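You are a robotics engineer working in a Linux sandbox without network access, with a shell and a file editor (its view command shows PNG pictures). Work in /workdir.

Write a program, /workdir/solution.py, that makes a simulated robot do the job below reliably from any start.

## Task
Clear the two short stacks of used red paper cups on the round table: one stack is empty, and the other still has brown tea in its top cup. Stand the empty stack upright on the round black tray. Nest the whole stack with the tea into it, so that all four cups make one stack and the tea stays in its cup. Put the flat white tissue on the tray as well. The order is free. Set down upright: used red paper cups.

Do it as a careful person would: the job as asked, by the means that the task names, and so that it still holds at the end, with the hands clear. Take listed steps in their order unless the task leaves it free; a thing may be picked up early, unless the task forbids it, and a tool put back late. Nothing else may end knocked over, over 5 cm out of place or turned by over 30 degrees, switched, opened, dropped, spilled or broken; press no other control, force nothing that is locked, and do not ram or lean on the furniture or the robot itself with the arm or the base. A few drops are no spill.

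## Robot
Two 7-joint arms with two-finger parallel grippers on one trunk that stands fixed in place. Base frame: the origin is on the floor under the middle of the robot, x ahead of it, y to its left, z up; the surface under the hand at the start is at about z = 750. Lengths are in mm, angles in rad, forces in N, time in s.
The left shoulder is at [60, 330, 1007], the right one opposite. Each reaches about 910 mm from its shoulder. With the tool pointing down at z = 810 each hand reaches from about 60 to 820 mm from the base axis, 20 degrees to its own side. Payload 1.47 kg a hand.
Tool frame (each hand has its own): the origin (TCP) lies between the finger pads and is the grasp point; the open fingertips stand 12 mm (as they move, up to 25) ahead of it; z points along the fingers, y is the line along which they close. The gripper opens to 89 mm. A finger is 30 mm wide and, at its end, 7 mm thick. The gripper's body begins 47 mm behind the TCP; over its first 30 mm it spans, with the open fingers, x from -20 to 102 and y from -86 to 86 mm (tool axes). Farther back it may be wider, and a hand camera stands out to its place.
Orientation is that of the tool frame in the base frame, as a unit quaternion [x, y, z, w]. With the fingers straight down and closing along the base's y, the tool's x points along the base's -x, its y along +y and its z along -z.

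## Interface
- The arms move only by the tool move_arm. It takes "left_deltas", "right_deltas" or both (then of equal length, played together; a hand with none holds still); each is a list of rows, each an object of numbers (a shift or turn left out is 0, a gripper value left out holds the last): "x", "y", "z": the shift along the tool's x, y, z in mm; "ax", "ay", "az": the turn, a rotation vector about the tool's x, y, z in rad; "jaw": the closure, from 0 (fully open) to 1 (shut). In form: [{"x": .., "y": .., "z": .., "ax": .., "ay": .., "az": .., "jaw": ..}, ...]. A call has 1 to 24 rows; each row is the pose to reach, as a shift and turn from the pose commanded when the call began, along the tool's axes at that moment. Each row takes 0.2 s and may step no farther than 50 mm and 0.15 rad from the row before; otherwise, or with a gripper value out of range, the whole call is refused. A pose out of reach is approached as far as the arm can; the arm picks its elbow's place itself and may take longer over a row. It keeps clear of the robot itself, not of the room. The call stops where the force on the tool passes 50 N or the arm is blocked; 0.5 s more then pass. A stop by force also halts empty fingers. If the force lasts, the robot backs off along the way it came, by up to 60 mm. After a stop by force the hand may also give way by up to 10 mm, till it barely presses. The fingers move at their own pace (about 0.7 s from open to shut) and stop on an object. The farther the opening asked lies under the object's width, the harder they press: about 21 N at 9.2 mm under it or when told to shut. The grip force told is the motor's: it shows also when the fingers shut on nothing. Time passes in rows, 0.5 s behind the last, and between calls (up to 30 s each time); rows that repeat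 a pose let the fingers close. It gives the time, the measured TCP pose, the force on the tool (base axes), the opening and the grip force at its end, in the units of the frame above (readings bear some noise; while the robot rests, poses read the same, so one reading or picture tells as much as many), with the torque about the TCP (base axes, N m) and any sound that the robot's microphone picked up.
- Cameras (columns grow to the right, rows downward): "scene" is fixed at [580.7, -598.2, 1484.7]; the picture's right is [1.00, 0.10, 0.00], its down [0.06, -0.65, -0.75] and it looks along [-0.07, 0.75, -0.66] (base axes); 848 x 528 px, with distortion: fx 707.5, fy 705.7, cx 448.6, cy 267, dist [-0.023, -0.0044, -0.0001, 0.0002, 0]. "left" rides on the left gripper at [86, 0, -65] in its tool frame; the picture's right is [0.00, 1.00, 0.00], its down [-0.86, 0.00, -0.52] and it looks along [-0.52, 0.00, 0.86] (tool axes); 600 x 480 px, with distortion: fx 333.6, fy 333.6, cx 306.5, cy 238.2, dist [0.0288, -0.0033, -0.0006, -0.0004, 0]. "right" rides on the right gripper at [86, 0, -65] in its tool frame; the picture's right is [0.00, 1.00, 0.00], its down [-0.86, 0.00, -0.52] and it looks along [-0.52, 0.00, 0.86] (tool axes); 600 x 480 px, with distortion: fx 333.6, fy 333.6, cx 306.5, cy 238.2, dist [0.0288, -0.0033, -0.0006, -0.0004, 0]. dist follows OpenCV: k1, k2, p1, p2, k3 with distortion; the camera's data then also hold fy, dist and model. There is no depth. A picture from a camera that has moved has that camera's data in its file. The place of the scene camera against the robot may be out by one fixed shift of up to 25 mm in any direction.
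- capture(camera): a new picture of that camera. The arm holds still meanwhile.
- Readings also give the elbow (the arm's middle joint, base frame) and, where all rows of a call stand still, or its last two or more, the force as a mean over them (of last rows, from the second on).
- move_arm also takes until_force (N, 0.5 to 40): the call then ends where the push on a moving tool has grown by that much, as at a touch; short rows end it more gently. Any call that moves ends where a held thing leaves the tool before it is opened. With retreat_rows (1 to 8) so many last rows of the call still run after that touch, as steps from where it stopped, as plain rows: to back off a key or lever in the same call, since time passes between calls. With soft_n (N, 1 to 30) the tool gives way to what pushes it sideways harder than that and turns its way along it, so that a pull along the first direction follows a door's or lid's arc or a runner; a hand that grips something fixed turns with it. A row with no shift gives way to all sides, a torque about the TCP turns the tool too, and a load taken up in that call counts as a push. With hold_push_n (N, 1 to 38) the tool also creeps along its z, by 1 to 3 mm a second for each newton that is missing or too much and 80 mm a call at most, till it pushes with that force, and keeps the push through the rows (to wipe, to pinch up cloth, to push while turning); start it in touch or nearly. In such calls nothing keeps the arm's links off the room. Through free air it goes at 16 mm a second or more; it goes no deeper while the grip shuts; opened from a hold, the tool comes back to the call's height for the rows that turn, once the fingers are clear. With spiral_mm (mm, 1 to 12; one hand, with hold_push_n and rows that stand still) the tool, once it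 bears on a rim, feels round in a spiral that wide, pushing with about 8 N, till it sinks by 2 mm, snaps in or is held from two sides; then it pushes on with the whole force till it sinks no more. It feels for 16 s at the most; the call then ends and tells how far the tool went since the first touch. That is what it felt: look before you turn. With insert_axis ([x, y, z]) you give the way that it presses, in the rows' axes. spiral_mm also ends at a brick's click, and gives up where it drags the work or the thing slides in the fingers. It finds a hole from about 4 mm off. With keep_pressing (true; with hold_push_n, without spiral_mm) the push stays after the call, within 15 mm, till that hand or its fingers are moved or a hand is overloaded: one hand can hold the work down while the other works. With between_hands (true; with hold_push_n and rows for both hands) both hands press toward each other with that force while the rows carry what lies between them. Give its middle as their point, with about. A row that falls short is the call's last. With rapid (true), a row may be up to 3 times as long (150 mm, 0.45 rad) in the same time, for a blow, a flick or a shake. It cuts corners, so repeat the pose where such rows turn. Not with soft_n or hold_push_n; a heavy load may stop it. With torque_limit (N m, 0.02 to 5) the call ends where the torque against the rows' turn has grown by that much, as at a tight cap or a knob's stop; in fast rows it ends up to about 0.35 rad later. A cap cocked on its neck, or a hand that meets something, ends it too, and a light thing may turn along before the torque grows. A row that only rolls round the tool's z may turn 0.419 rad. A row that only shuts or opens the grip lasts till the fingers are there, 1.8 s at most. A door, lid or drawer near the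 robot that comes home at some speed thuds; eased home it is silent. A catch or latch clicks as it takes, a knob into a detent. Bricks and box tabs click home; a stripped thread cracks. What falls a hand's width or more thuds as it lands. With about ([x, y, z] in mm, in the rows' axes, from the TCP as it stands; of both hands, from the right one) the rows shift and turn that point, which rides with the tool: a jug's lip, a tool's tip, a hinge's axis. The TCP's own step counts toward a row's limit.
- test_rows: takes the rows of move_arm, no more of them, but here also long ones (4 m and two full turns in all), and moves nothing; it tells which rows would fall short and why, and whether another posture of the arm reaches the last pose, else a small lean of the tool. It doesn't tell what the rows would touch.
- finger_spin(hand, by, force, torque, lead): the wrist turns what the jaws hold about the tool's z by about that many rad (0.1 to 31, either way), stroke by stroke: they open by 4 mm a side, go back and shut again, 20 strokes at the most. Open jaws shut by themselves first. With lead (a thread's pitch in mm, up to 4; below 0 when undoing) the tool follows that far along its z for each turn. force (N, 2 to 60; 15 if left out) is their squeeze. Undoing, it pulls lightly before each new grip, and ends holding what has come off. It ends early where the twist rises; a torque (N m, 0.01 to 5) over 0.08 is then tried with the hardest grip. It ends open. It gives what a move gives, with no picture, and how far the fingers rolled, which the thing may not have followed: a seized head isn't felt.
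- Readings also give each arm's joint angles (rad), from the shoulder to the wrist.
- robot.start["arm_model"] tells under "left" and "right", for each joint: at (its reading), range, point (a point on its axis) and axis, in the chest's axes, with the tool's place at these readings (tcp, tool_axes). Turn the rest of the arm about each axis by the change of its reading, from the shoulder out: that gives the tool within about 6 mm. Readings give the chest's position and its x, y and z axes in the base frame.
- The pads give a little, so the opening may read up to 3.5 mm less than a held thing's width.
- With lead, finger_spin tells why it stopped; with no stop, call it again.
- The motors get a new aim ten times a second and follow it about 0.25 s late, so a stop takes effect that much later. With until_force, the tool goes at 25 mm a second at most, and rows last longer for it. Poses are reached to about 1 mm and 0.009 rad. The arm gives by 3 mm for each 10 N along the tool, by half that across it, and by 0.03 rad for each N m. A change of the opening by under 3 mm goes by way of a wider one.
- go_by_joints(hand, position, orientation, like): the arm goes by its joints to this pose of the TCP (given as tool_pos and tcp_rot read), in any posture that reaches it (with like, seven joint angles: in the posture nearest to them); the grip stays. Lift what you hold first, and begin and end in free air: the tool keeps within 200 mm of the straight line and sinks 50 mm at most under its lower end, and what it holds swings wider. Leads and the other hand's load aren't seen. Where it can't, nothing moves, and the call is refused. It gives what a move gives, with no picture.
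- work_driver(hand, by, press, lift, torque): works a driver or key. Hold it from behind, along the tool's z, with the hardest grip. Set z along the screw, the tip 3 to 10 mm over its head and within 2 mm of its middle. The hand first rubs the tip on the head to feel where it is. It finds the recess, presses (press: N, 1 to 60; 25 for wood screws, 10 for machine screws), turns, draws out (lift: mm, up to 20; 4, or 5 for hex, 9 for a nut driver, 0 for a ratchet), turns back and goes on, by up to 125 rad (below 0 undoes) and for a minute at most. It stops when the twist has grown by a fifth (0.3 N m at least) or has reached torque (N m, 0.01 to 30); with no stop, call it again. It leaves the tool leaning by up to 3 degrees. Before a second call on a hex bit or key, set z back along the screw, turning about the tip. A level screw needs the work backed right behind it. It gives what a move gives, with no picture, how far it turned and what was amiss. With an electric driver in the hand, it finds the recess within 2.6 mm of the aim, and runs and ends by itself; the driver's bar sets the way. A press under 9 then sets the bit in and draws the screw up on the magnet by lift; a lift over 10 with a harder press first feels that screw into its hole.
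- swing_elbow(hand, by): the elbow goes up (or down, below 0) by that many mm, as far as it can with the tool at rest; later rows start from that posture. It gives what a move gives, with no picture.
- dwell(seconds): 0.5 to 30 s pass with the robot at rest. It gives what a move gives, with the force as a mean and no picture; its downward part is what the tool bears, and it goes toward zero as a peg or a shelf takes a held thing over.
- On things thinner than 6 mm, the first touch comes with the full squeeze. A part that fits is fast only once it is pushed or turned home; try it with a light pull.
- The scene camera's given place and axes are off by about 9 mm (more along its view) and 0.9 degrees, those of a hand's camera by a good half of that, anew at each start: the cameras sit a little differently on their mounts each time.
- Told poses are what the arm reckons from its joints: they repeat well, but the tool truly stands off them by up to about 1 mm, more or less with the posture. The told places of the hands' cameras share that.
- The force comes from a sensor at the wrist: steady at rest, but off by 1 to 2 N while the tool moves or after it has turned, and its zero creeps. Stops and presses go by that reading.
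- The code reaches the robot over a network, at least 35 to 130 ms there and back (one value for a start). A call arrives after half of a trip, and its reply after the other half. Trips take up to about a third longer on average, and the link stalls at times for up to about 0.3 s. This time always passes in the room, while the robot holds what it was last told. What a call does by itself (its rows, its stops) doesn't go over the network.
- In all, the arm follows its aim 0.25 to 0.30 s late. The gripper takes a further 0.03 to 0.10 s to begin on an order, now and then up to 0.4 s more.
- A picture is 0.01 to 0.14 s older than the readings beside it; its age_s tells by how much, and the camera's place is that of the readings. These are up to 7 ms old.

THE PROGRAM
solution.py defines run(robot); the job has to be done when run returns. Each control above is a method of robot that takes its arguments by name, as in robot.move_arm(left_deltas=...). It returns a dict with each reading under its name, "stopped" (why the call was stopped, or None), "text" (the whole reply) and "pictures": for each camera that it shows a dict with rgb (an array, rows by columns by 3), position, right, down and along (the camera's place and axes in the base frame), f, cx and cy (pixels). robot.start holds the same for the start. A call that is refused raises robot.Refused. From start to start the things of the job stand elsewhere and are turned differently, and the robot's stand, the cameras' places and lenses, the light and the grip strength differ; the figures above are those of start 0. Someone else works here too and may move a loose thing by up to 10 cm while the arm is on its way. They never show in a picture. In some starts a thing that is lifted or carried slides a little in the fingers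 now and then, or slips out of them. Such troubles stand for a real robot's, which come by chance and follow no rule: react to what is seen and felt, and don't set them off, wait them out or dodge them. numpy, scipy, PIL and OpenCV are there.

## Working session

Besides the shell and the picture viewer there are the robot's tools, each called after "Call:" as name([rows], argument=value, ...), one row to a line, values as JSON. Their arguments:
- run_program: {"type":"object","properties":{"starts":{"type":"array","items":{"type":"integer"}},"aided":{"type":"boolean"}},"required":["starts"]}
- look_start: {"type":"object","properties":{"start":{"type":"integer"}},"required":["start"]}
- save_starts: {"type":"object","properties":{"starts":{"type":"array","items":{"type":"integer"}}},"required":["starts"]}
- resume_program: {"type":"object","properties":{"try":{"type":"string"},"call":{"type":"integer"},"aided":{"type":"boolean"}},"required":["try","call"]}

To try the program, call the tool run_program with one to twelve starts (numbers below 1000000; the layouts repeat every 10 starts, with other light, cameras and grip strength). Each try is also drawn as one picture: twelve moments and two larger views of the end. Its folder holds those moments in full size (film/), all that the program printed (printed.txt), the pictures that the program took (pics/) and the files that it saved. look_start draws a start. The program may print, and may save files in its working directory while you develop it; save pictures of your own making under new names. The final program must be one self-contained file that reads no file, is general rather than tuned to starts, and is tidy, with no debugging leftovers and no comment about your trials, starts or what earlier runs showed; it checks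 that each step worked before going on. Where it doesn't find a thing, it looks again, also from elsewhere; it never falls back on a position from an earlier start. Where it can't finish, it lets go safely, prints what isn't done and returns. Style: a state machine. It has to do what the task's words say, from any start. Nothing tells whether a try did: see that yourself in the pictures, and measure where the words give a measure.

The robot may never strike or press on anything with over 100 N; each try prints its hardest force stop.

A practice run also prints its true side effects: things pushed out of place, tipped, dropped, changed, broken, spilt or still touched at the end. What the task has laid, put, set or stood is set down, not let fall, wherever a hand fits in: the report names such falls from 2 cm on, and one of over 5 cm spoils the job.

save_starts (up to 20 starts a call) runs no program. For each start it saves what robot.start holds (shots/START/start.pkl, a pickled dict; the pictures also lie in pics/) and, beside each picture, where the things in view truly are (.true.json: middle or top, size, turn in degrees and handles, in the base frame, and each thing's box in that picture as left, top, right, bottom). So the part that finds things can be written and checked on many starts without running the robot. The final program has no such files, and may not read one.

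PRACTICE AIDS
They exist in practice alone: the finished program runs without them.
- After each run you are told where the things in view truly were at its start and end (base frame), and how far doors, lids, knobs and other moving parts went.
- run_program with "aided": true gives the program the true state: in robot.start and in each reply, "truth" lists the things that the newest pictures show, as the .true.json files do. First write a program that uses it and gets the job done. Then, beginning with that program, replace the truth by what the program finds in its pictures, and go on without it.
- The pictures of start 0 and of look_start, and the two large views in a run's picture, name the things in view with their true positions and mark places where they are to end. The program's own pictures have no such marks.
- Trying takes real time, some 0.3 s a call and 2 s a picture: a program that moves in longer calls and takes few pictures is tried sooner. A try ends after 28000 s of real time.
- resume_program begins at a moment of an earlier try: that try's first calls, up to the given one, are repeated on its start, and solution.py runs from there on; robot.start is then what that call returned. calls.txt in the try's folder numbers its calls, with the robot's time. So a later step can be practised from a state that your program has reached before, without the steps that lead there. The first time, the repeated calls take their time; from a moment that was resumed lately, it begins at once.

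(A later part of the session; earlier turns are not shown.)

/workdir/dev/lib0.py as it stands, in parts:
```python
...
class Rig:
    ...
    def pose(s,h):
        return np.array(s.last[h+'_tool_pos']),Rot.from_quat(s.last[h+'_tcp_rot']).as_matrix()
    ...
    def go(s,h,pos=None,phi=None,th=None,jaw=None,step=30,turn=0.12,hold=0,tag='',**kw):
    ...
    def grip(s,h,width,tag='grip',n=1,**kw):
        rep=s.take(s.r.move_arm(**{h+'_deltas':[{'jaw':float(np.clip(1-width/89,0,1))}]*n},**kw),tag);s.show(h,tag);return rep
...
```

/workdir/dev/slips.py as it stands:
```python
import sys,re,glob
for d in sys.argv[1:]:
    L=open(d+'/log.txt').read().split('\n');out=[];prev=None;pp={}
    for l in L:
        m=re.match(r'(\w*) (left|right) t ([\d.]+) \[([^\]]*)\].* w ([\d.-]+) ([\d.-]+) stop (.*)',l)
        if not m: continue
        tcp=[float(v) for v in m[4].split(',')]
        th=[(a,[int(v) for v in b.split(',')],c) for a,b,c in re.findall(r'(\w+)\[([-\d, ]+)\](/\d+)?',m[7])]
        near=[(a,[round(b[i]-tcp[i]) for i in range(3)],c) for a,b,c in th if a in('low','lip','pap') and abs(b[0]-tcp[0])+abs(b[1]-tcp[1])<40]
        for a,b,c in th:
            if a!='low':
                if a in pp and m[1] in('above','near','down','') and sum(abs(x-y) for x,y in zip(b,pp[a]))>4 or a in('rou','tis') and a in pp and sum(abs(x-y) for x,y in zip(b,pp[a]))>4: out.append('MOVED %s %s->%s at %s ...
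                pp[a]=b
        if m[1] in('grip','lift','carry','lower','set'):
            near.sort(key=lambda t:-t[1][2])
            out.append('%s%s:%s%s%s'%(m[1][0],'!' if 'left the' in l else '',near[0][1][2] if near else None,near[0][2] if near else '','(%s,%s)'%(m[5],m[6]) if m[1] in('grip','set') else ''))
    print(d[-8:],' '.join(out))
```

Call:
run_program(starts=[2,6,7,8,9,10,11,12,13,14,15,16], aided=true)

```text
start 2: the program ran to its end; ended at 78 s after 50 calls; force stops 0; side effects: none; picture: runs/007_start2/film.png
truly, at the start (base frame, mm): used paper cup middle [420.0, -46.0, 804.0], turned 15.0 degrees; round tray middle [735.0, 112.0, 762.0], turned -167.0 degrees; used paper cup middle [413.0, 52.0, 804.0], turned 120.0 degrees; cup a top [420.0, -46.0, 764.0], turned -90.0 degrees; used tissue middle [365.0, 246.0, 750.0], its own corners [[270.0, 341.0, 750.0], [270.0, 151.0, 750.0], [460.0, 151.0, 750.0], [460.0, 341.0, 750.0]], 100% lying open; paper cup of cold tea middle [413.0, 52.0, 811.0], turned -90.0 degrees; lipstick-stained paper cup middle [420.0, -46.0, 811.0], turned -90.0 degrees
truly, at the end (base frame, mm): used paper cup middle [651.0, 57.0, 808.0], turned -42.0 degrees; round tray middle [735.0, 112.0, 762.0], turned -167.0 degrees; used paper cup middle [651.0, 58.0, 822.0], turned 107.0 degrees; cup a top [651.0, 58.0, 768.0], turned -147.0 degrees; used tissue middle [365.0, 246.0, 750.0], its own corners [[270.0, 341.0, 750.0], [270.0, 151.0, 750.0], [460.0, 151.0, 750.0], [460.0, 341.0, 750.0]], 100% lying open; paper cup of cold tea middle [651.0, 58.0, 829.0], turned -103.0 degrees; lipstick-stained paper cup middle [651.0, 58.0, 815.0], turned -147.0 degrees

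start 6: the program ran to its end; ended at 54 s after 35 calls; force stops 0; side effects: none; picture: runs/007_start6/film.png
truly, at the start (base frame, mm): used paper cup middle [420.0, -46.0, 804.0], turned 15.0 degrees; round tray middle [718.0, 67.0, 762.0], turned -102.0 degrees; used paper cup middle [413.0, 52.0, 804.0], turned 120.0 degrees; cup a top [420.0, -46.0, 764.0], turned -90.0 degrees; used tissue middle [365.0, 246.0, 750.0], its own corners [[270.0, 341.0, 750.0], [270.0, 151.0, 750.0], [460.0, 151.0, 750.0], [460.0, 341.0, 750.0]], 100% lying open; lipstick-stained paper cup middle [420.0, -46.0, 811.0], turned -90.0 degrees; paper cup of cold tea middle [413.0, 52.0, 811.0], turned -90.0 degrees
truly, at the end (base frame, mm): used paper cup middle [634.0, 16.0, 808.0], turned -44.0 degrees; round tray middle [718.0, 67.0, 762.0], turned -102.0 degrees; used paper cup middle [635.0, 16.0, 822.0], turned 106.0 degrees; cup a top [634.0, 16.0, 768.0], turned -149.0 degrees; used tissue middle [365.0, 246.0, 750.0], its own corners [[270.0, 341.0, 750.0], [270.0, 151.0, 750.0], [460.0, 151.0, 750.0], [460.0, 341.0, 750.0]], 100% lying open; paper cup of cold tea middle [635.0, 16.0, 829.0], turned -104.0 degrees; lipstick-stained paper cup middle [634.0, 16.0, 815.0], turned -149.0 degrees

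start 7: the program ran to its end; ended at 66 s after 42 calls; force stops 0; side effects: none; picture: runs/007_start7/film.png
truly, at the start (base frame, mm): used paper cup middle [420.0, -46.0, 804.0], turned 15.0 degrees; round tray middle [714.0, 111.0, 762.0], turned -70.0 degrees; used paper cup middle [413.0, 52.0, 804.0], turned 120.0 degrees; cup a top [420.0, -46.0, 764.0], turned -90.0 degrees; used tissue middle [365.0, 246.0, 750.0], its own corners [[270.0, 341.0, 750.0], [270.0, 151.0, 750.0], [460.0, 151.0, 750.0], [460.0, 341.0, 750.0]], 100% lying open; lipstick-stained paper cup middle [420.0, -46.0, 811.0], turned -90.0 degrees; paper cup of cold tea middle [413.0, 52.0, 811.0], turned -90.0 degrees
truly, at the end (base frame, mm): used paper cup middle [632.0, 56.0, 808.0], turned -40.0 degrees; round tray middle [714.0, 111.0, 762.0], turned -70.0 degrees; used paper cup middle [631.0, 57.0, 822.0], turned 109.0 degrees; cup a top [631.0, 57.0, 768.0], turned -145.0 degrees; used tissue middle [365.0, 246.0, 750.0], its own corners [[270.0, 341.0, 750.0], [270.0, 151.0, 750.0], [460.0, 151.0, 750.0], [460.0, 341.0, 750.0]], 100% lying open; paper cup of cold tea middle [632.0, 57.0, 829.0], turned -101.0 degrees; lipstick-stained paper cup middle [631.0, 57.0, 815.0], turned -145.0 degrees

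start 8: the program ran to its end; ended at 58 s after 35 calls; force stops 0; side effects: none; picture: runs/007_start8/film.png
truly, at the start (base frame, mm): used paper cup middle [470.0, 4.0, 804.0], turned 15.0 degrees; round tray middle [762.0, -100.0, 762.0], turned -165.0 degrees; used paper cup middle [463.0, 102.0, 804.0], turned 120.0 degrees; cup a top [470.0, 4.0, 764.0], turned -90.0 degrees; used tissue middle [415.0, 296.0, 750.0], its own corners [[320.0, 391.0, 750.0], [320.0, 201.0, 750.0], [510.0, 201.0, 750.0], [510.0, 391.0, 750.0]], 100% lying open; paper cup of cold tea middle [463.0, 102.0, 811.0], turned -90.0 degrees; lipstick-stained paper cup middle [470.0, 4.0, 811.0], turned -90.0 degrees
truly, at the end (base frame, mm): used paper cup middle [667.0, -130.0, 808.0], turned -57.0 degrees; round tray middle [762.0, -100.0, 762.0], turned -165.0 degrees; used paper cup middle [667.0, -130.0, 822.0], turned 93.0 degrees; cup a top [667.0, -130.0, 768.0], turned -162.0 degrees; used tissue middle [415.0, 296.0, 750.0], its own corners [[320.0, 391.0, 750.0], [320.0, 201.0, 750.0], [510.0, 201.0, 750.0], [510.0, 391.0, 750.0]], 100% lying open; paper cup of cold tea middle [668.0, -130.0, 829.0], turned -117.0 degrees; lipstick-stained paper cup middle [667.0, -130.0, 815.0], turned -162.0 degrees

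start 9: the program ran to its end; ended at 56 s after 35 calls; force stops 0; side effects: none; picture: runs/007_start9/film.png
truly, at the start (base frame, mm): used paper cup middle [420.0, -46.0, 804.0], turned 15.0 degrees; round tray middle [742.0, 54.0, 762.0], turned 175.0 degrees; used paper cup middle [413.0, 52.0, 804.0], turned 120.0 degrees; cup a top [420.0, -46.0, 764.0], turned -90.0 degrees; used tissue middle [365.0, 246.0, 750.0], its own corners [[270.0, 341.0, 750.0], [270.0, 151.0, 750.0], [460.0, 151.0, 750.0], [460.0, 341.0, 750.0]], 100% lying open; paper cup of cold tea middle [413.0, 52.0, 811.0], turned -90.0 degrees; lipstick-stained paper cup middle [420.0, -46.0, 811.0], turned -90.0 degrees
truly, at the end (base frame, mm): used paper cup middle [656.0, 6.0, 808.0], turned -45.0 degrees; round tray middle [742.0, 54.0, 762.0], turned 175.0 degrees; used paper cup middle [655.0, 6.0, 822.0], turned 105.0 degrees; cup a top [656.0, 6.0, 768.0], turned -150.0 degrees; used tissue middle [365.0, 246.0, 750.0], its own corners [[270.0, 341.0, 750.0], [270.0, 151.0, 750.0], [460.0, 151.0, 750.0], [460.0, 341.0, 750.0]], 100% lying open; paper cup of cold tea middle [655.0, 6.0, 829.0], turned -105.0 degrees; lipstick-stained paper cup middle [656.0, 6.0, 815.0], turned -150.0 degrees

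start 10: the program ran to its end; ended at 58 s after 35 calls; force stops 0; side effects: none; picture: runs/007_start10/film.png
truly, at the start (base frame, mm): used paper cup middle [420.0, -46.0, 804.0], turned 15.0 degrees; round tray middle [753.0, 113.0, 762.0], turned -6.0 degrees; used paper cup middle [413.0, 52.0, 804.0], turned 120.0 degrees; cup a top [420.0, -46.0, 764.0], turned -90.0 degrees; used tissue middle [365.0, 246.0, 750.0], its own corners [[270.0, 341.0, 750.0], [270.0, 151.0, 750.0], [460.0, 151.0, 750.0], [460.0, 341.0, 750.0]], 100% lying open; lipstick-stained paper cup middle [420.0, -46.0, 811.0], turned -90.0 degrees; paper cup of cold tea middle [413.0, 52.0, 811.0], turned -90.0 degrees
truly, at the end (base frame, mm): used paper cup middle [669.0, 59.0, 808.0], turned -42.0 degrees; round tray middle [753.0, 113.0, 762.0], turned -6.0 degrees; used paper cup middle [669.0, 60.0, 822.0], turned 108.0 degrees; cup a top [669.0, 59.0, 768.0], turned -147.0 degrees; used tissue middle [365.0, 246.0, 750.0], its own corners [[270.0, 341.0, 750.0], [270.0, 151.0, 750.0], [460.0, 151.0, 750.0], [460.0, 341.0, 750.0]], 100% lying open; paper cup of cold tea middle [670.0, 60.0, 829.0], turned -102.0 degrees; lipstick-stained paper cup middle [669.0, 59.0, 815.0], turned -147.0 degrees

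start 11: the program ran to its end; ended at 57 s after 35 calls; force stops 0; side effects: none; picture: runs/007_start11/film.png
truly, at the start (base frame, mm): used paper cup middle [470.0, -46.0, 804.0], turned 15.0 degrees; round tray middle [776.0, -9.0, 762.0], turned 14.0 degrees; used paper cup middle [463.0, 52.0, 804.0], turned 120.0 degrees; cup a top [470.0, -46.0, 764.0], turned -90.0 degrees; used tissue middle [415.0, 246.0, 750.0], its own corners [[320.0, 341.0, 750.0], [320.0, 151.0, 750.0], [510.0, 151.0, 750.0], [510.0, 341.0, 750.0]], 100% lying open; lipstick-stained paper cup middle [470.0, -46.0, 811.0], turned -90.0 degrees; paper cup of cold tea middle [463.0, 52.0, 811.0], turned -90.0 degrees
truly, at the end (base frame, mm): used paper cup middle [685.0, -51.0, 808.0], turned -39.0 degrees; round tray middle [776.0, -9.0, 762.0], turned 14.0 degrees; used paper cup middle [685.0, -50.0, 822.0], turned 111.0 degrees; cup a top [685.0, -51.0, 768.0], turned -144.0 degrees; used tissue middle [415.0, 246.0, 750.0], its own corners [[320.0, 341.0, 750.0], [320.0, 151.0, 750.0], [510.0, 151.0, 750.0], [510.0, 341.0, 750.0]], 100% lying open; paper cup of cold tea middle [685.0, -50.0, 829.0], turned -99.0 degrees; lipstick-stained paper cup middle [685.0, -51.0, 815.0], turned -144.0 degrees

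start 12: the program ran to its end; ended at 57 s after 35 calls; force stops 0; side effects: none; picture: runs/007_start12/film.png
truly, at the start (base frame, mm): used paper cup middle [420.0, -46.0, 804.0], turned 15.0 degrees; round tray middle [735.0, 112.0, 762.0], turned -167.0 degrees; used paper cup middle [413.0, 52.0, 804.0], turned 120.0 degrees; used tissue middle [365.0, 246.0, 750.0], its own corners [[270.0, 341.0, 750.0], [270.0, 151.0, 750.0], [460.0, 151.0, 750.0], [460.0, 341.0, 750.0]], 100% lying open; lipstick-stained paper cup middle [420.0, -46.0, 811.0], turned -90.0 degrees; paper cup of cold tea middle [413.0, 52.0, 811.0], turned -90.0 degrees
truly, at the end (base frame, mm): used paper cup middle [666.0, 75.0, 808.0], turned -39.0 degrees; round tray middle [735.0, 112.0, 762.0], turned -167.0 degrees; used paper cup middle [666.0, 75.0, 822.0], turned 111.0 degrees; cup a top [666.0, 75.0, 768.0], turned -144.0 degrees; used tissue middle [365.0, 246.0, 750.0], its own corners [[270.0, 341.0, 750.0], [270.0, 151.0, 750.0], [460.0, 151.0, 750.0], [460.0, 341.0, 750.0]], 100% lying open; paper cup of cold tea middle [666.0, 75.0, 830.0], turned -99.0 degrees; lipstick-stained paper cup middle [666.0, 75.0, 815.0], turned -144.0 degrees

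start 13: the program ran to its end; ended at 58 s after 35 calls; force stops 0; side effects: none; picture: runs/007_start13/film.png
truly, at the start (base frame, mm): used paper cup middle [420.0, -46.0, 804.0], turned 15.0 degrees; round tray middle [712.0, -4.0, 762.0], turned -113.0 degrees; used paper cup middle [413.0, 52.0, 804.0], turned 120.0 degrees; cup a top [420.0, -46.0, 764.0], turned -90.0 degrees; used tissue middle [365.0, 246.0, 750.0], its own corners [[270.0, 341.0, 750.0], [270.0, 151.0, 750.0], [460.0, 151.0, 750.0], [460.0, 341.0, 750.0]], 100% lying open; lipstick-stained paper cup middle [420.0, -46.0, 811.0], turned -90.0 degrees; paper cup of cold tea middle [413.0, 52.0, 811.0], turned -90.0 degrees
truly, at the end (base frame, mm): used paper cup middle [623.0, -47.0, 808.0], turned -48.0 degrees; round tray middle [712.0, -4.0, 762.0], turned -113.0 degrees; used paper cup middle [624.0, -46.0, 822.0], turned 102.0 degrees; cup a top [624.0, -46.0, 768.0], turned -153.0 degrees; used tissue middle [365.0, 246.0, 750.0], its own corners [[270.0, 341.0, 750.0], [270.0, 151.0, 750.0], [460.0, 151.0, 750.0], [460.0, 341.0, 750.0]], 100% lying open; paper cup of cold tea middle [624.0, -46.0, 829.0], turned -108.0 degrees; lipstick-stained paper cup middle [624.0, -46.0, 815.0], turned -153.0 degrees

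start 14: the program ran to its end; ended at 58 s after 35 calls; force stops 0; side effects: none; picture: runs/007_start14/film.png
truly, at the start (base frame, mm): used paper cup middle [420.0, -46.0, 804.0], turned 15.0 degrees; round tray middle [683.0, 32.0, 762.0], turned -175.0 degrees; used paper cup middle [413.0, 52.0, 804.0], turned 120.0 degrees; cup a top [420.0, -46.0, 764.0], turned -90.0 degrees; used tissue middle [365.0, 246.0, 750.0], its own corners [[270.0, 341.0, 750.0], [270.0, 151.0, 750.0], [460.0, 151.0, 750.0], [460.0, 341.0, 750.0]], 100% lying open; lipstick-stained paper cup middle [420.0, -46.0, 811.0], turned -90.0 degrees; paper cup of cold tea middle [413.0, 52.0, 811.0], turned -90.0 degrees
truly, at the end (base frame, mm): used paper cup middle [596.0, -18.0, 808.0], turned -45.0 degrees; round tray middle [683.0, 32.0, 762.0], turned -175.0 degrees; used paper cup middle [597.0, -18.0, 822.0], turned 105.0 degrees; cup a top [596.0, -17.0, 768.0], turned -150.0 degrees; used tissue middle [365.0, 246.0, 750.0], its own corners [[270.0, 341.0, 750.0], [270.0, 151.0, 750.0], [460.0, 151.0, 750.0], [460.0, 341.0, 750.0]], 100% lying open; paper cup of cold tea middle [597.0, -18.0, 829.0], turned -104.0 degrees; lipstick-stained paper cup middle [596.0, -17.0, 815.0], turned -150.0 degrees

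start 15: the program ran to its end; ended at 56 s after 35 calls; force stops 0; side effects: none; picture: runs/007_start15/film.png
truly, at the start (base frame, mm): used paper cup middle [470.0, -46.0, 804.0], turned 15.0 degrees; round tray middle [777.0, -38.0, 762.0], turned -4.0 degrees; used paper cup middle [463.0, 52.0, 804.0], turned 120.0 degrees; cup a top [470.0, -46.0, 764.0], turned -90.0 degrees; used tissue middle [415.0, 246.0, 750.0], its own corners [[320.0, 341.0, 750.0], [320.0, 151.0, 750.0], [510.0, 151.0, 750.0], [510.0, 341.0, 750.0]], 100% lying open; lipstick-stained paper cup middle [470.0, -46.0, 811.0], turned -90.0 degrees; paper cup of cold tea middle [463.0, 52.0, 811.0], turned -90.0 degrees
truly, at the end (base frame, mm): used paper cup middle [686.0, -75.0, 808.0], turned -53.0 degrees; round tray middle [777.0, -38.0, 762.0], turned -4.0 degrees; used paper cup middle [686.0, -74.0, 822.0], turned 97.0 degrees; cup a top [686.0, -75.0, 768.0], turned -158.0 degrees; used tissue middle [415.0, 246.0, 750.0], its own corners [[320.0, 341.0, 750.0], [320.0, 151.0, 750.0], [510.0, 151.0, 750.0], [510.0, 341.0, 750.0]], 100% lying open; paper cup of cold tea middle [686.0, -74.0, 829.0], turned -113.0 degrees; lipstick-stained paper cup middle [686.0, -75.0, 815.0], turned -158.0 degrees

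start 16: the program ran to its end; ended at 69 s after 43 calls; force stops 0; side effects: none; picture: runs/007_start16/film.png
truly, at the start (base frame, mm): used paper cup middle [420.0, -46.0, 804.0], turned 15.0 degrees; round tray middle [718.0, 67.0, 762.0], turned -102.0 degrees; used paper cup middle [413.0, 52.0, 804.0], turned 120.0 degrees; used tissue middle [365.0, 246.0, 750.0], its own corners [[270.0, 341.0, 750.0], [270.0, 151.0, 750.0], [460.0, 151.0, 750.0], [460.0, 341.0, 750.0]], 100% lying open; lipstick-stained paper cup middle [420.0, -46.0, 811.0], turned -90.0 degrees; paper cup of cold tea middle [413.0, 52.0, 811.0], turned -90.0 degrees
truly, at the end (base frame, mm): used paper cup middle [636.0, 16.0, 808.0], turned -43.0 degrees; round tray middle [718.0, 67.0, 762.0], turned -102.0 degrees; used paper cup middle [636.0, 16.0, 822.0], turned 107.0 degrees; cup a top [636.0, 16.0, 768.0], turned -147.0 degrees; used tissue middle [365.0, 246.0, 750.0], its own corners [[270.0, 341.0, 750.0], [270.0, 151.0, 750.0], [460.0, 151.0, 750.0], [460.0, 341.0, 750.0]], 100% lying open; paper cup of cold tea middle [636.0, 16.0, 829.0], turned -103.0 degrees; lipstick-stained paper cup middle [636.0, 16.0, 815.0], turned -147.0 degrees
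```

```bash
cd /workdir; python3 dev/slips.py runs/007_*
```

```text
_start10 g:-42(75.3,5.6) l:-41 l:-42 l:-42/1 c:-42 c:-42 c:-42 c:-42 c:-42/1 s:-42(75.7,3.9) g:-43/1(76.0,6.0) l:-42 l:-42 l:-42 l:-43 c:-42 c:-42 c:-43 c:-43/1 c:-43 l:-43 s:-43(75.3,4.1)
_start11 g:-42(77.1,9.3) l:-42 l:-42/1 l:-42 c:-42/1 c:-42/1 c:-42 c:-42/1 c:-41 s:-42(75.3,5.6) g:-43/1(75.6,6.9) l:-43/1 l:-42/1 l:-42/1 l:-44 c:-43/1 c:-43/1 c:-42/1 c:-42/1 c:-42/1 l:-42/1 s:-41/1(75.6,4.2)
_start12 g:-42(75.6,6.3) l:-43/1 l:-43/1 l:-43/1 c:-42 c:-43/1 c:-42 c:-43 c:-43/1 s:-42/1(75.3,4.3) g:-42(76.0,6.7) l:-42 l:-43 l:-42 l:-42 c:-42 c:-42 c:-42/1 c:-43 c:-43 l:-42 s:-42(75.3,4.0)
_start13 g:-43(75.2,6.2) l:-44/1 l:-51/1 l:-52/1 c:-52 c:-52/1 c:-52/1 c:-52/1 c:-52/1 s:-52(75.7,4.9) g:-44/1(75.2,6.2) l:-43/1 l:-43 l:-43 l:-43 c:-43 c:-43 c:-43 c:-43 c:-43 l:-43 s:-43(74.8,4.4)
_start14 g:-42(76.0,6.4) l:-42 l:-42 l:-42 c:-42 c:-42 c:-42 c:-42 c:-42 s:-41(75.6,4.9) g:-43/1(75.6,6.9) l:-43/1 l:-43 l:-43/1 l:-42 c:-42/1 c:-43 c:-44/1 c:-43/1 c:-44/1 l:-43/1 s:-43/1(75.2,4.6)
_start15 g:-43(75.2,4.8) l:-42 l:-43 l:-42/1 c:-43 c:-42 c:-43 c:-43 c:-42 s:-42(75.2,4.3) g:-42(75.6,5.4) l:-42 l:-42 l:-43 l:-42 c:-42 c:-43 c:-42 c:-42 c:-43 l:-43 s:-42(75.2,4.4)
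_start16 g:-44(75.2,5.4) l:-44 l:-66 l!:-80 g:-42(74.9,6.2) l:-42/1 l:-42 l:-42/1 c:-42 c:-42 c:-42/1 c:-42 c:-42 s:-42(75.2,4.2) g:-42/1(75.2,6.7) l:-42/1 l:-43/1 l:-43/1 l:-43/1 c:-42/1 c:-42/1 c:-42/1 c:-42/1 c:-42/1 l:-42/1 s:-41/1(74.9,5.3)
7_start2 g:-42(77.5,8.8) l:-44/1 l!:-50 g:-42(75.2,6.7) l:-41/1 l:-42/1 l:-42 c:-42 c:-41/1 c:-41 c:-42 c:-42 s:-42(75.6,4.2) g:-44/1(75.6,7.3) l:-43 l:-43 l!:-121 g:-43/1(75.6,6.6) l:-42 l:-43 l:-43/1 l:-42 c:-42 c:-42 c:-43 c:-43 c:-43/1 l:-42 s:-43(74.9,4.5)
7_start6 g:-42(76.7,7.3) l:-42/1 l:-42 l:-42 c:-42 c:-42 c:-43 c:-43 c:-43/1 s:-42(75.7,4.1) g:-42/1(77.2,8.4) l:-42/1 l:-42 l:-42 l:-43 c:-42 c:-43 c:-42 c:-42 c:-43 l:-42/1 s:-43(75.7,4.1)
7_start7 g:-43(75.2,6.3) l:-43 l!:-68 g:-42(77.1,9.0) l:-42/1 l:-42/1 l:-43/1 c:-42/1 c:-42 c:-42/1 c:-42/1 c:-43/1 s:-41/1(75.2,5.5) g:-42/1(75.5,4.7) l:-42/1 l:-42 l:-42 l:-42/1 c:-42 c:-42 c:-42/1 c:-43/1 c:-42/1 l:-42/1 s:-42/1(75.2,4.3)
7_start8 g:-43(75.1,6.3) l:-43 l:-43 l:-44/1 c:-43 c:-43/1 c:-44 c:-44/1 c:-43/1 s:-42/1(75.1,4.9) g:-43/1(75.1,6.2) l:-43 l:-43/1 l:-42 l:-43/1 c:-43 c:-43/1 c:-43/1 c:-43 c:-43 l:-43/1 s:-42(75.5,3.7)
7_start9 g:-42(76.7,8.1) l:-41 l:-41 l:-42 c:-42 c:-43/1 c:-42 c:-42/1 c:-42 s:-42(75.6,4.0) g:-43/1(77.8,9.6) l:-43/1 l:-44/1 l:-44 l:-43/1 c:-43/1 c:-43/1 c:-43/1 c:-43 c:-43/1 l:-43/1 s:-43/1(75.6,5.0)
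```

```bash
cd /workdir; f(){ sed -E 's/ T \[[^]]*\]//; s/rou\[[^]]*\]//; s/tis\[.*open[0-9.]+//; s/ right t//; s/stopped in row/R/; s/\(right hand\): //' | cut -c1-210; }; grep -E '^(grip|lift)' runs/007_start2/log.txt | f; echo; for s in 7 13 16; do grep -E '^(grip|lift)' runs/007_start$s/log.txt | head -4| f; echo; done; grep -n -i -A3 "left the" runs/007_start2/calls.txt | head -20 | cut -c1-300; head -c 600 runs/007_start2/calls.txt
```

```text
grip 11.1 [420.3, -46.1, 852.5] [89.9 25.6] F [-0.2, -0.7, 3.2] w 77.5 8.8 stop   low[420, -46, 804]  low[413, 52, 804]  lip[420, -46, 811] pap[413, 52, 811]
lift 12.4 [419.2, -45.7, 860.9] [89.9 24.9] F [0.0, -0.1, -0.4] w 71.6 19.8 stop   low[420, -46, 810]/1  low[413, 52, 804]  lip[420, -46, 817]/1 pap[413, 52, 811]
lift 13.3 [419.5, -45.9, 863.1] [89.9 25. ] F [0.0, 0.0, 0.7] w 76.0 5.4 stop R 2 the held thing left the tool; the comma  low[420, -46, 806]  low[413, 52, 804]  lip[420, -46, 813] pap[413, 52, 811]
grip 21.1 [420.5, -46.4, 853.2] [89.9 25.1] F [-0.6, -0.5, 3.5] w 75.2 6.7 stop   low[420, -46, 804]  low[413, 52, 804]  lip[420, -46, 811] pap[413, 52, 811]
lift 21.9 [419.6, -47.0, 860.2] [90.  24.9] F [-0.4, -0.1, -0.1] w 75.6 4.1 stop   low[420, -47, 811]/1  low[413, 52, 804]  lip[420, -46, 819]/1 pap[413, 52, 811]
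lift 23.0 [420.8, -44.9, 877.5] [89.9 25.4] F [-0.3, -0.4, -0.1] w 75.6 3.5 stop   low[420, -44, 829]/1  low[413, 52, 804]  lip[420, -44, 836]/1 pap[413, 52, 811]
lift 24.0 [419.8, -46.6, 891.5] [90. 25.] F [-0.2, -0.1, -0.4] w 75.6 3.4 stop   low[420, -46, 843]  low[413, 52, 804]  lip[420, -46, 850] pap[413, 52, 811]
grip 45.5 [413.1, 52.5, 854.5] [45.1 25.2] F [-0.6, -0.7, 4.0] w 75.6 7.3 stop   low[651, 57, 808]  low[413, 53, 804]/1  pap[413, 53, 811]/1 lip[651, 58, 815]
lift 46.4 [412.7, 51.0, 858.7] [45.3 25. ] F [0.0, 0.0, -1.2] w 74.9 5.1 stop   low[651, 57, 808]  low[413, 52, 808]  pap[413, 52, 816] lip[651, 58, 815]
lift 47.4 [413.7, 52.5, 878.2] [44.7 25.2] F [0.1, 0.3, -1.0] w 74.9 4.5 stop   low[651, 57, 808]  low[414, 54, 828]  pap[414, 54, 835] lip[651, 58, 815]
lift 50.0 [412.5, 51.9, 932.3] [45.3 24.8] F [-0.1, 0.2, -0.3] w 74.5 0.1 stop R 6 the held thing left the tool; the comma  low[651, 57, 808]  low[413, 54, 804]  pap[413, 54, 811] lip[651, 58, 815]
grip 57.1 [413.2, 54.1, 853.6] [45.2 25.1] F [-0.4, -0.9, 3.0] w 75.6 6.6 stop   low[651, 57, 808]  low[414, 54, 804]/1  pap[414, 54, 811]/1 lip[651, 58, 815]
lift 57.9 [412.8, 53.8, 859.5] [45.3 25. ] F [0.1, -0.1, -0.8] w 74.9 5.1 stop   low[651, 57, 808]  low[413, 54, 810]  pap[413, 54, 817] lip[651, 58, 815]
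lift 58.9 [413.1, 54.3, 877.6] [44.7 25.2] F [0.1, -0.1, -0.9] w 74.9 4.5 stop   low[651, 57, 808]  low[413, 55, 828]  pap[413, 55, 835] lip[651, 58, 815]
lift 60.7 [413.7, 53.9, 931.7] [45.2 24.6] F [0.1, 0.2, -1.1] w 74.9 4.6 stop   low[651, 57, 808]  low[414, 54, 882]/1  pap[414, 54, 889]/1 lip[651, 58, 815]
lift 62.8 [412.4, 54.2, 998.3] [44.7 25. ] F [0.1, 0.0, -1.0] w 74.9 4.8 stop   low[651, 57, 808]  low[413, 55, 949]  pap[413, 55, 956] lip[651, 58, 815]

grip 11.5 [419.9, -46.0, 853.9] [90.1 25. ] F [-0.8, -0.7, 3.8] w 75.2 6.3 stop   low[420, -46, 804]  low[413, 52, 804]  lip[420, -45, 811] pap[413, 52, 811]
lift 12.3 [419.8, -46.1, 859.8] [89.9 24.9] F [0.1, 0.0, -0.6] w 74.9 4.3 stop   low[420, -46, 810]  low[413, 52, 804]  lip[420, -45, 817] pap[413, 52, 811]
lift 13.6 [420.2, -45.8, 878.7] [90. 25.] F [-0.4, -0.1, 2.7] w 76.2 4.4 stop R 2 the held thing left the tool; the comma  low[421, -43, 804]  low[413, 52, 804]  lip[420, -43, 811] pap[413, 52, 811]
grip 20.6 [420.6, -43.5, 852.8] [89.5 24.9] F [-0.6, -0.8, 3.6] w 77.1 9.0 stop   low[421, -43, 804]  low[413, 52, 804]  lip[421, -42, 811] pap[413, 52, 811]

grip 12.1 [419.6, -46.2, 853.6] [89.8 25.2] F [-1.0, -1.0, 3.7] w 75.2 6.2 stop   low[419, -46, 804]  low[413, 52, 804]  lip[419, -45, 811] pap[413, 52, 811]
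lift 13.5 [419.5, -45.5, 860.6] [89.9 24.6] F [0.0, 0.1, -0.3] w 70.8 17.5 stop   low[419, -45, 810]/1  low[413, 52, 804]  lip[419, -44, 817]/1 pap[413, 52, 811]
lift 14.6 [420.0, -46.7, 877.3] [89.8 25.2] F [-0.3, 0.0, -0.5] w 75.7 5.1 stop   low[420, -45, 818]/1  low[413, 52, 804]  lip[420, -45, 826]/1 pap[413, 52, 811]
lift 15.6 [419.9, -45.1, 891.9] [90.4 25.2] F [0.2, 0.1, -0.4] w 74.8 4.3 stop   low[419, -44, 833]/1  low[413, 52, 804]  lip[419, -44, 840]/1 pap[413, 52, 811]

grip 11.4 [420.1, -46.6, 854.5] [89.9 24.7] F [0.0, -0.3, 4.3] w 75.2 5.4 stop   low[421, -46, 804]  low[413, 52, 804]  lip[421, -46, 811] pap[413, 52, 811]
lift 12.7 [419.8, -45.6, 859.9] [90.5 24.9] F [0.1, -0.3, -0.1] w 75.2 9.7 stop   low[421, -45, 809]  low[413, 52, 804]  lip[421, -45, 816] pap[413, 52, 811]
lift 14.3 [420.0, -46.3, 877.4] [89.9 25.2] F [0.0, -0.1, 0.4] w 76.8 7.4 stop   low[421, -45, 804]  low[413, 52, 804]  lip[421, -45, 811] pap[413, 52, 811]
lift 15.6 [419.8, -45.9, 891.1] [89.9 25.2] F [0.0, -0.2, 0.0] w 74.5 0.0 stop R 2 the held thing left the tool; the comma  low[420, -45, 804]  low[413, 52, 804]  lip[421, -45, 811] pap[413, 52, 811]

1 2.0 s move_arm
2 5.5 s move_arm
3 6.7 s move_arm
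4 7.5 s move_arm
5 10.1 s move_arm
6 11.1 s move_arm
7 12.4 s move_arm
8 13.3 s move_arm
9 14.8 s move_arm
10 16.2 s move_arm
11 17.0 s move_arm
12 19.5 s move_arm
13 21.1 s move_arm
14 21.9 s move_arm
15 23.0 s move_arm
16 24.0 s move_arm
17 25.5 s move_arm
18 26.9 s move_arm
19 28.3 s move_arm
20 29.7 s move_arm
21 30.5 s move_arm
22 33.8 s move_arm
23 34.8 s move_arm
24 37.2 s move_arm
25 39.5 s move_arm
26 40.7 s move_arm
27 41.5 s move_arm
28 44.0 s move_arm
29 45.5 s move_arm
30 46.4 s move_arm
31 47.4 s move_arm
32 50.0 s move_arm
33 51
```

```bash
cd /workdir; f(){ sed -E 's/ T \[[^]]*\]//; s/rou\[[^]]*\]//; s/tis\[.*open[0-9.]+//; s/ right t//; s/stopped in row/R/; s/\(right hand\): //; s/the force on the tool changed by as mu//' | cut -c1-210; }; grep -E '^(lower|set|open|leave)' runs/007_start12/log.txt | f; echo;  grep -E '^(lower|set|open|leave)' runs/007_start11/log.txt | f; for s in 6 8 9 10 13 14 15 16; do grep -E '^(set|leave)' runs/007_start$s/log.txt | tail -2| grep -o 'pap[^ ]* [^ ]* [^ ]*' | tr '\n' ' '; echo; done
```

```text
set 24.8 [651.2, 56.9, 857.4] [33.1 24.8] F [-0.3, 0.3, 0.1] w 75.3 4.3 stop R 13   low[651, 58, 808]/1  low[413, 52, 804]  lip[652, 58, 815]/1 pap[413, 52, 811]
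open 25.7 [651.2, 57.0, 857.3] [33.1 24.8] F [0.1, -0.2, 0.1] w 88.7 0.2 stop   low[651, 58, 808]  low[413, 52, 804]  lip[651, 58, 815] pap[413, 52, 811]
leave 28.1 [651.3, 57.4, 980.7] [33.2 25.2] F [-0.1, -0.2, -0.4] w 88.7 0.0 stop   low[651, 58, 808]  low[413, 52, 804]  lip[651, 58, 815] pap[413, 52, 811]
lower 52.0 [651.8, 58.0, 905.3] [33.4 25. ] F [0.2, 0.0, -0.7] w 75.3 4.4 stop   low[651, 58, 808]  low[653, 59, 856]  pap[653, 59, 863] lip[651, 58, 815]
set 54.1 [651.3, 58.5, 890.3] [33.6 24.8] F [-0.1, -0.1, -0.6] w 75.3 4.0 stop R 7 c  low[651, 58, 808]  low[652, 59, 841]  pap[652, 59, 848] lip[651, 58, 815]
open 55.0 [651.3, 58.6, 890.7] [33.5 25. ] F [-0.1, 0.0, 0.2] w 88.7 0.1 stop   low[666, 75, 808]  low[666, 75, 822]  pap[666, 75, 830] lip[666, 75, 815]
leave 56.8 [650.7, 57.5, 979.7] [33.  25.1] F [-0.1, 0.2, -0.3] w 88.7 0.2 stop   low[666, 75, 808]  low[666, 75, 822]  pap[666, 75, 830] lip[666, 75, 815]

set 23.0 [684.5, -49.6, 856.6] [23.9 24.7] F [0.0, 0.0, 0.2] w 75.3 5.6 stop R 14   low[685, -49, 808]  low[463, 52, 804]  lip[685, -49, 815] pap[463, 52, 811]
open 24.1 [684.6, -49.6, 856.7] [24.5 24.8] F [0.3, 0.1, 0.0] w 88.8 0.0 stop   low[685, -49, 808]  low[463, 52, 804]  lip[685, -49, 815] pap[463, 52, 811]
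leave 26.4 [684.6, -50.3, 980.1] [23.9 25.1] F [0.0, -0.2, -0.2] w 88.8 0.1 stop   low[685, -49, 808]  low[463, 52, 804]  lip[685, -49, 815] pap[463, 52, 811]
lower 51.9 [685.0, -48.8, 904.8] [24.2 24.9] F [-0.1, 0.1, -0.8] w 75.6 3.6 stop   low[685, -49, 808]  low[686, -48, 856]/1  pap[687, -48, 863]/1 lip[685, -49, 815]
set 53.9 [684.8, -48.4, 889.0] [24.2 24.9] F [-0.1, -0.4, -0.5] w 75.6 4.2 stop R 7 c  low[685, -49, 808]  low[686, -47, 840]/1  pap[686, -47, 848]/1 lip[686, -49, 815]
open 54.9 [684.8, -48.4, 889.1] [24.2 24.9] F [-0.1, -0.2, -0.2] w 88.8 0.1 stop   low[685, -51, 808]  low[685, -50, 822]  pap[684, -50, 830] lip[685, -51, 815]
leave 56.9 [684.4, -49.3, 980.3] [23.7 25.3] F [0.1, 0.1, 0.1] w 88.8 0.1 stop   low[685, -51, 808]  low[685, -50, 822]  pap[685, -50, 829] lip[685, -51, 815]
pap[635, 16, 848] pap[635, 16, 829] 
pap[668, -130, 848] pap[668, -130, 829] 
pap[655, 6, 848]/1 pap[655, 6, 829] 
pap[670, 60, 848] pap[670, 60, 829] 
pap[624, -46, 847] pap[624, -46, 829] 
pap[597, -17, 848]/1 pap[597, -18, 829] 
pap[687, -75, 848] pap[686, -74, 829] 
pap[637, 16, 847]/1 pap[636, 16, 829] 
```

```bash
cd /workdir; cat > dev/e7.py <<'E'
WATCH=['used paper cup','paper cup of cold tea','lipstick-stained paper cup']
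def run(robot):
    g=Rig(robot);h='right'
    p,_=g.pose(h)
    g.go(h,p+[0,0,3],tag='up')
    g.grip(h,81,tag='ease')
    g.go(h,p+[0,0,3],tag='wait')
    for dz in (-4,-8,-12,-16,-20):
        g.go(h,p+[0,0,dz],step=2,until_force=3,tag='seat')
    g.grip(h,89,tag='open')
    g.go(h,p+[0,0,90],step=15,tag='leave')
E
cat dev/lib0.py dev/e7.py > solution.py
```

```text
(no output)
```

Call:
resume_program(try="runs/007_start12", call=33, aided=true)

```text
start 12: the program ran to its end; ended at 66 s after 10 calls; force stops 0; side effects: none; picture: runs/008_start12/film.png
truly, at the start (base frame, mm): used paper cup middle [420.0, -46.0, 804.0], turned 15.0 degrees; round tray middle [735.0, 112.0, 762.0], turned -167.0 degrees; used paper cup middle [413.0, 52.0, 804.0], turned 120.0 degrees; used tissue middle [365.0, 246.0, 750.0], its own corners [[270.0, 341.0, 750.0], [270.0, 151.0, 750.0], [460.0, 151.0, 750.0], [460.0, 341.0, 750.0]], 100% lying open; lipstick-stained paper cup middle [420.0, -46.0, 811.0], turned -90.0 degrees; paper cup of cold tea middle [413.0, 52.0, 811.0], turned -90.0 degrees
truly, at the end (base frame, mm): used paper cup middle [651.0, 58.0, 808.0], turned -41.0 degrees; round tray middle [735.0, 112.0, 762.0], turned -167.0 degrees; used paper cup middle [651.0, 59.0, 822.0], turned 108.0 degrees; cup a top [652.0, 58.0, 768.0], turned -147.0 degrees; used tissue middle [365.0, 246.0, 750.0], its own corners [[270.0, 341.0, 750.0], [270.0, 151.0, 750.0], [460.0, 151.0, 750.0], [460.0, 341.0, 750.0]], 100% lying open; paper cup of cold tea middle [652.0, 59.0, 829.0], turned -102.0 degrees; lipstick-stained paper cup middle [652.0, 58.0, 815.0], turned -147.0 degrees
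```

```bash
cd /workdir; cat > dev/f.sh <<'E'
sed -E 's/ T \[[^]]*\]//; s/rou\[[^]]*\]//; s/ right t//; s/stopped in row/R/; s/\((right|left) hand\): //; s/the force on the tool changed by as mu.?//' | cut -c1-210
E
cat $(ls -d runs/008*)/log.txt | sh dev/f.sh
```

```text
up 54.8 [651.0, 58.7, 893.7] [33.4 25. ] F [0.1, 0.1, -1.1] w 75.3 4.3 stop   low[651, 58, 808] low[652, 59, 844] pap[652, 59, 851] lip[651, 58, 815]
ease 55.6 [651.0, 58.8, 893.9] [33.4 25. ] F [0.0, 0.1, -0.1] w 81.2 1.1 stop   low[651, 58, 808] low[651, 59, 822] pap[651, 59, 829] lip[651, 58, 815]
wait 56.4 [650.8, 58.0, 893.7] [33.4 25. ] F [0.0, 0.3, 0.8] w 81.2 1.3 stop   low[651, 58, 808] low[651, 58, 822] pap[651, 58, 829] lip[651, 58, 815]
seat 57.8 [651.1, 57.9, 891.1] [33.5 24.9] F [0.0, 0.1, 0.7] w 82.2 2.1 stop R 4   low[651, 58, 808] low[651, 58, 822] pap[651, 58, 829] lip[651, 58, 815]
seat 59.2 [651.6, 58.6, 889.9] [33.5 24.9] F [-0.2, -0.2, 0.0] w 82.2 2.4 stop R 4   low[651, 58, 808] low[651, 58, 822] pap[652, 58, 829] lip[651, 58, 815]
seat 60.6 [651.0, 58.0, 888.2] [33.5 24.9] F [-0.1, 0.0, -0.7] w 82.2 2.6 stop R 4   low[651, 58, 808] low[651, 58, 824]/1 pap[651, 58, 831] lip[651, 58, 815]
seat 62.1 [651.6, 58.1, 885.4] [33.5 24.9] F [-0.1, 0.1, 0.0] w 82.2 3.0 stop R 5   low[651, 58, 808] low[651, 58, 822] pap[652, 59, 830] lip[652, 58, 815]
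seat 63.4 [651.8, 58.1, 884.9] [33.5 24.9] F [-0.2, 0.2, 0.2] w 82.2 3.3 stop R 3   low[651, 58, 808] low[652, 58, 822] pap[652, 59, 830] lip[652, 58, 815]
open 64.4 [651.9, 58.1, 884.9] [33.5 24.9] F [0.0, 0.1, 0.0] w 88.7 0.1 stop   low[651, 58, 808] low[651, 59, 822] pap[652, 59, 829] lip[652, 58, 815]
leave 66.3 [649.9, 57.6, 979.9] [33.5 24.9] F [0.0, -0.2, -0.1] w 88.7 0.2 stop   low[651, 58, 808] low[651, 59, 822] pap[652, 59, 829] lip[652, 58, 815]
```

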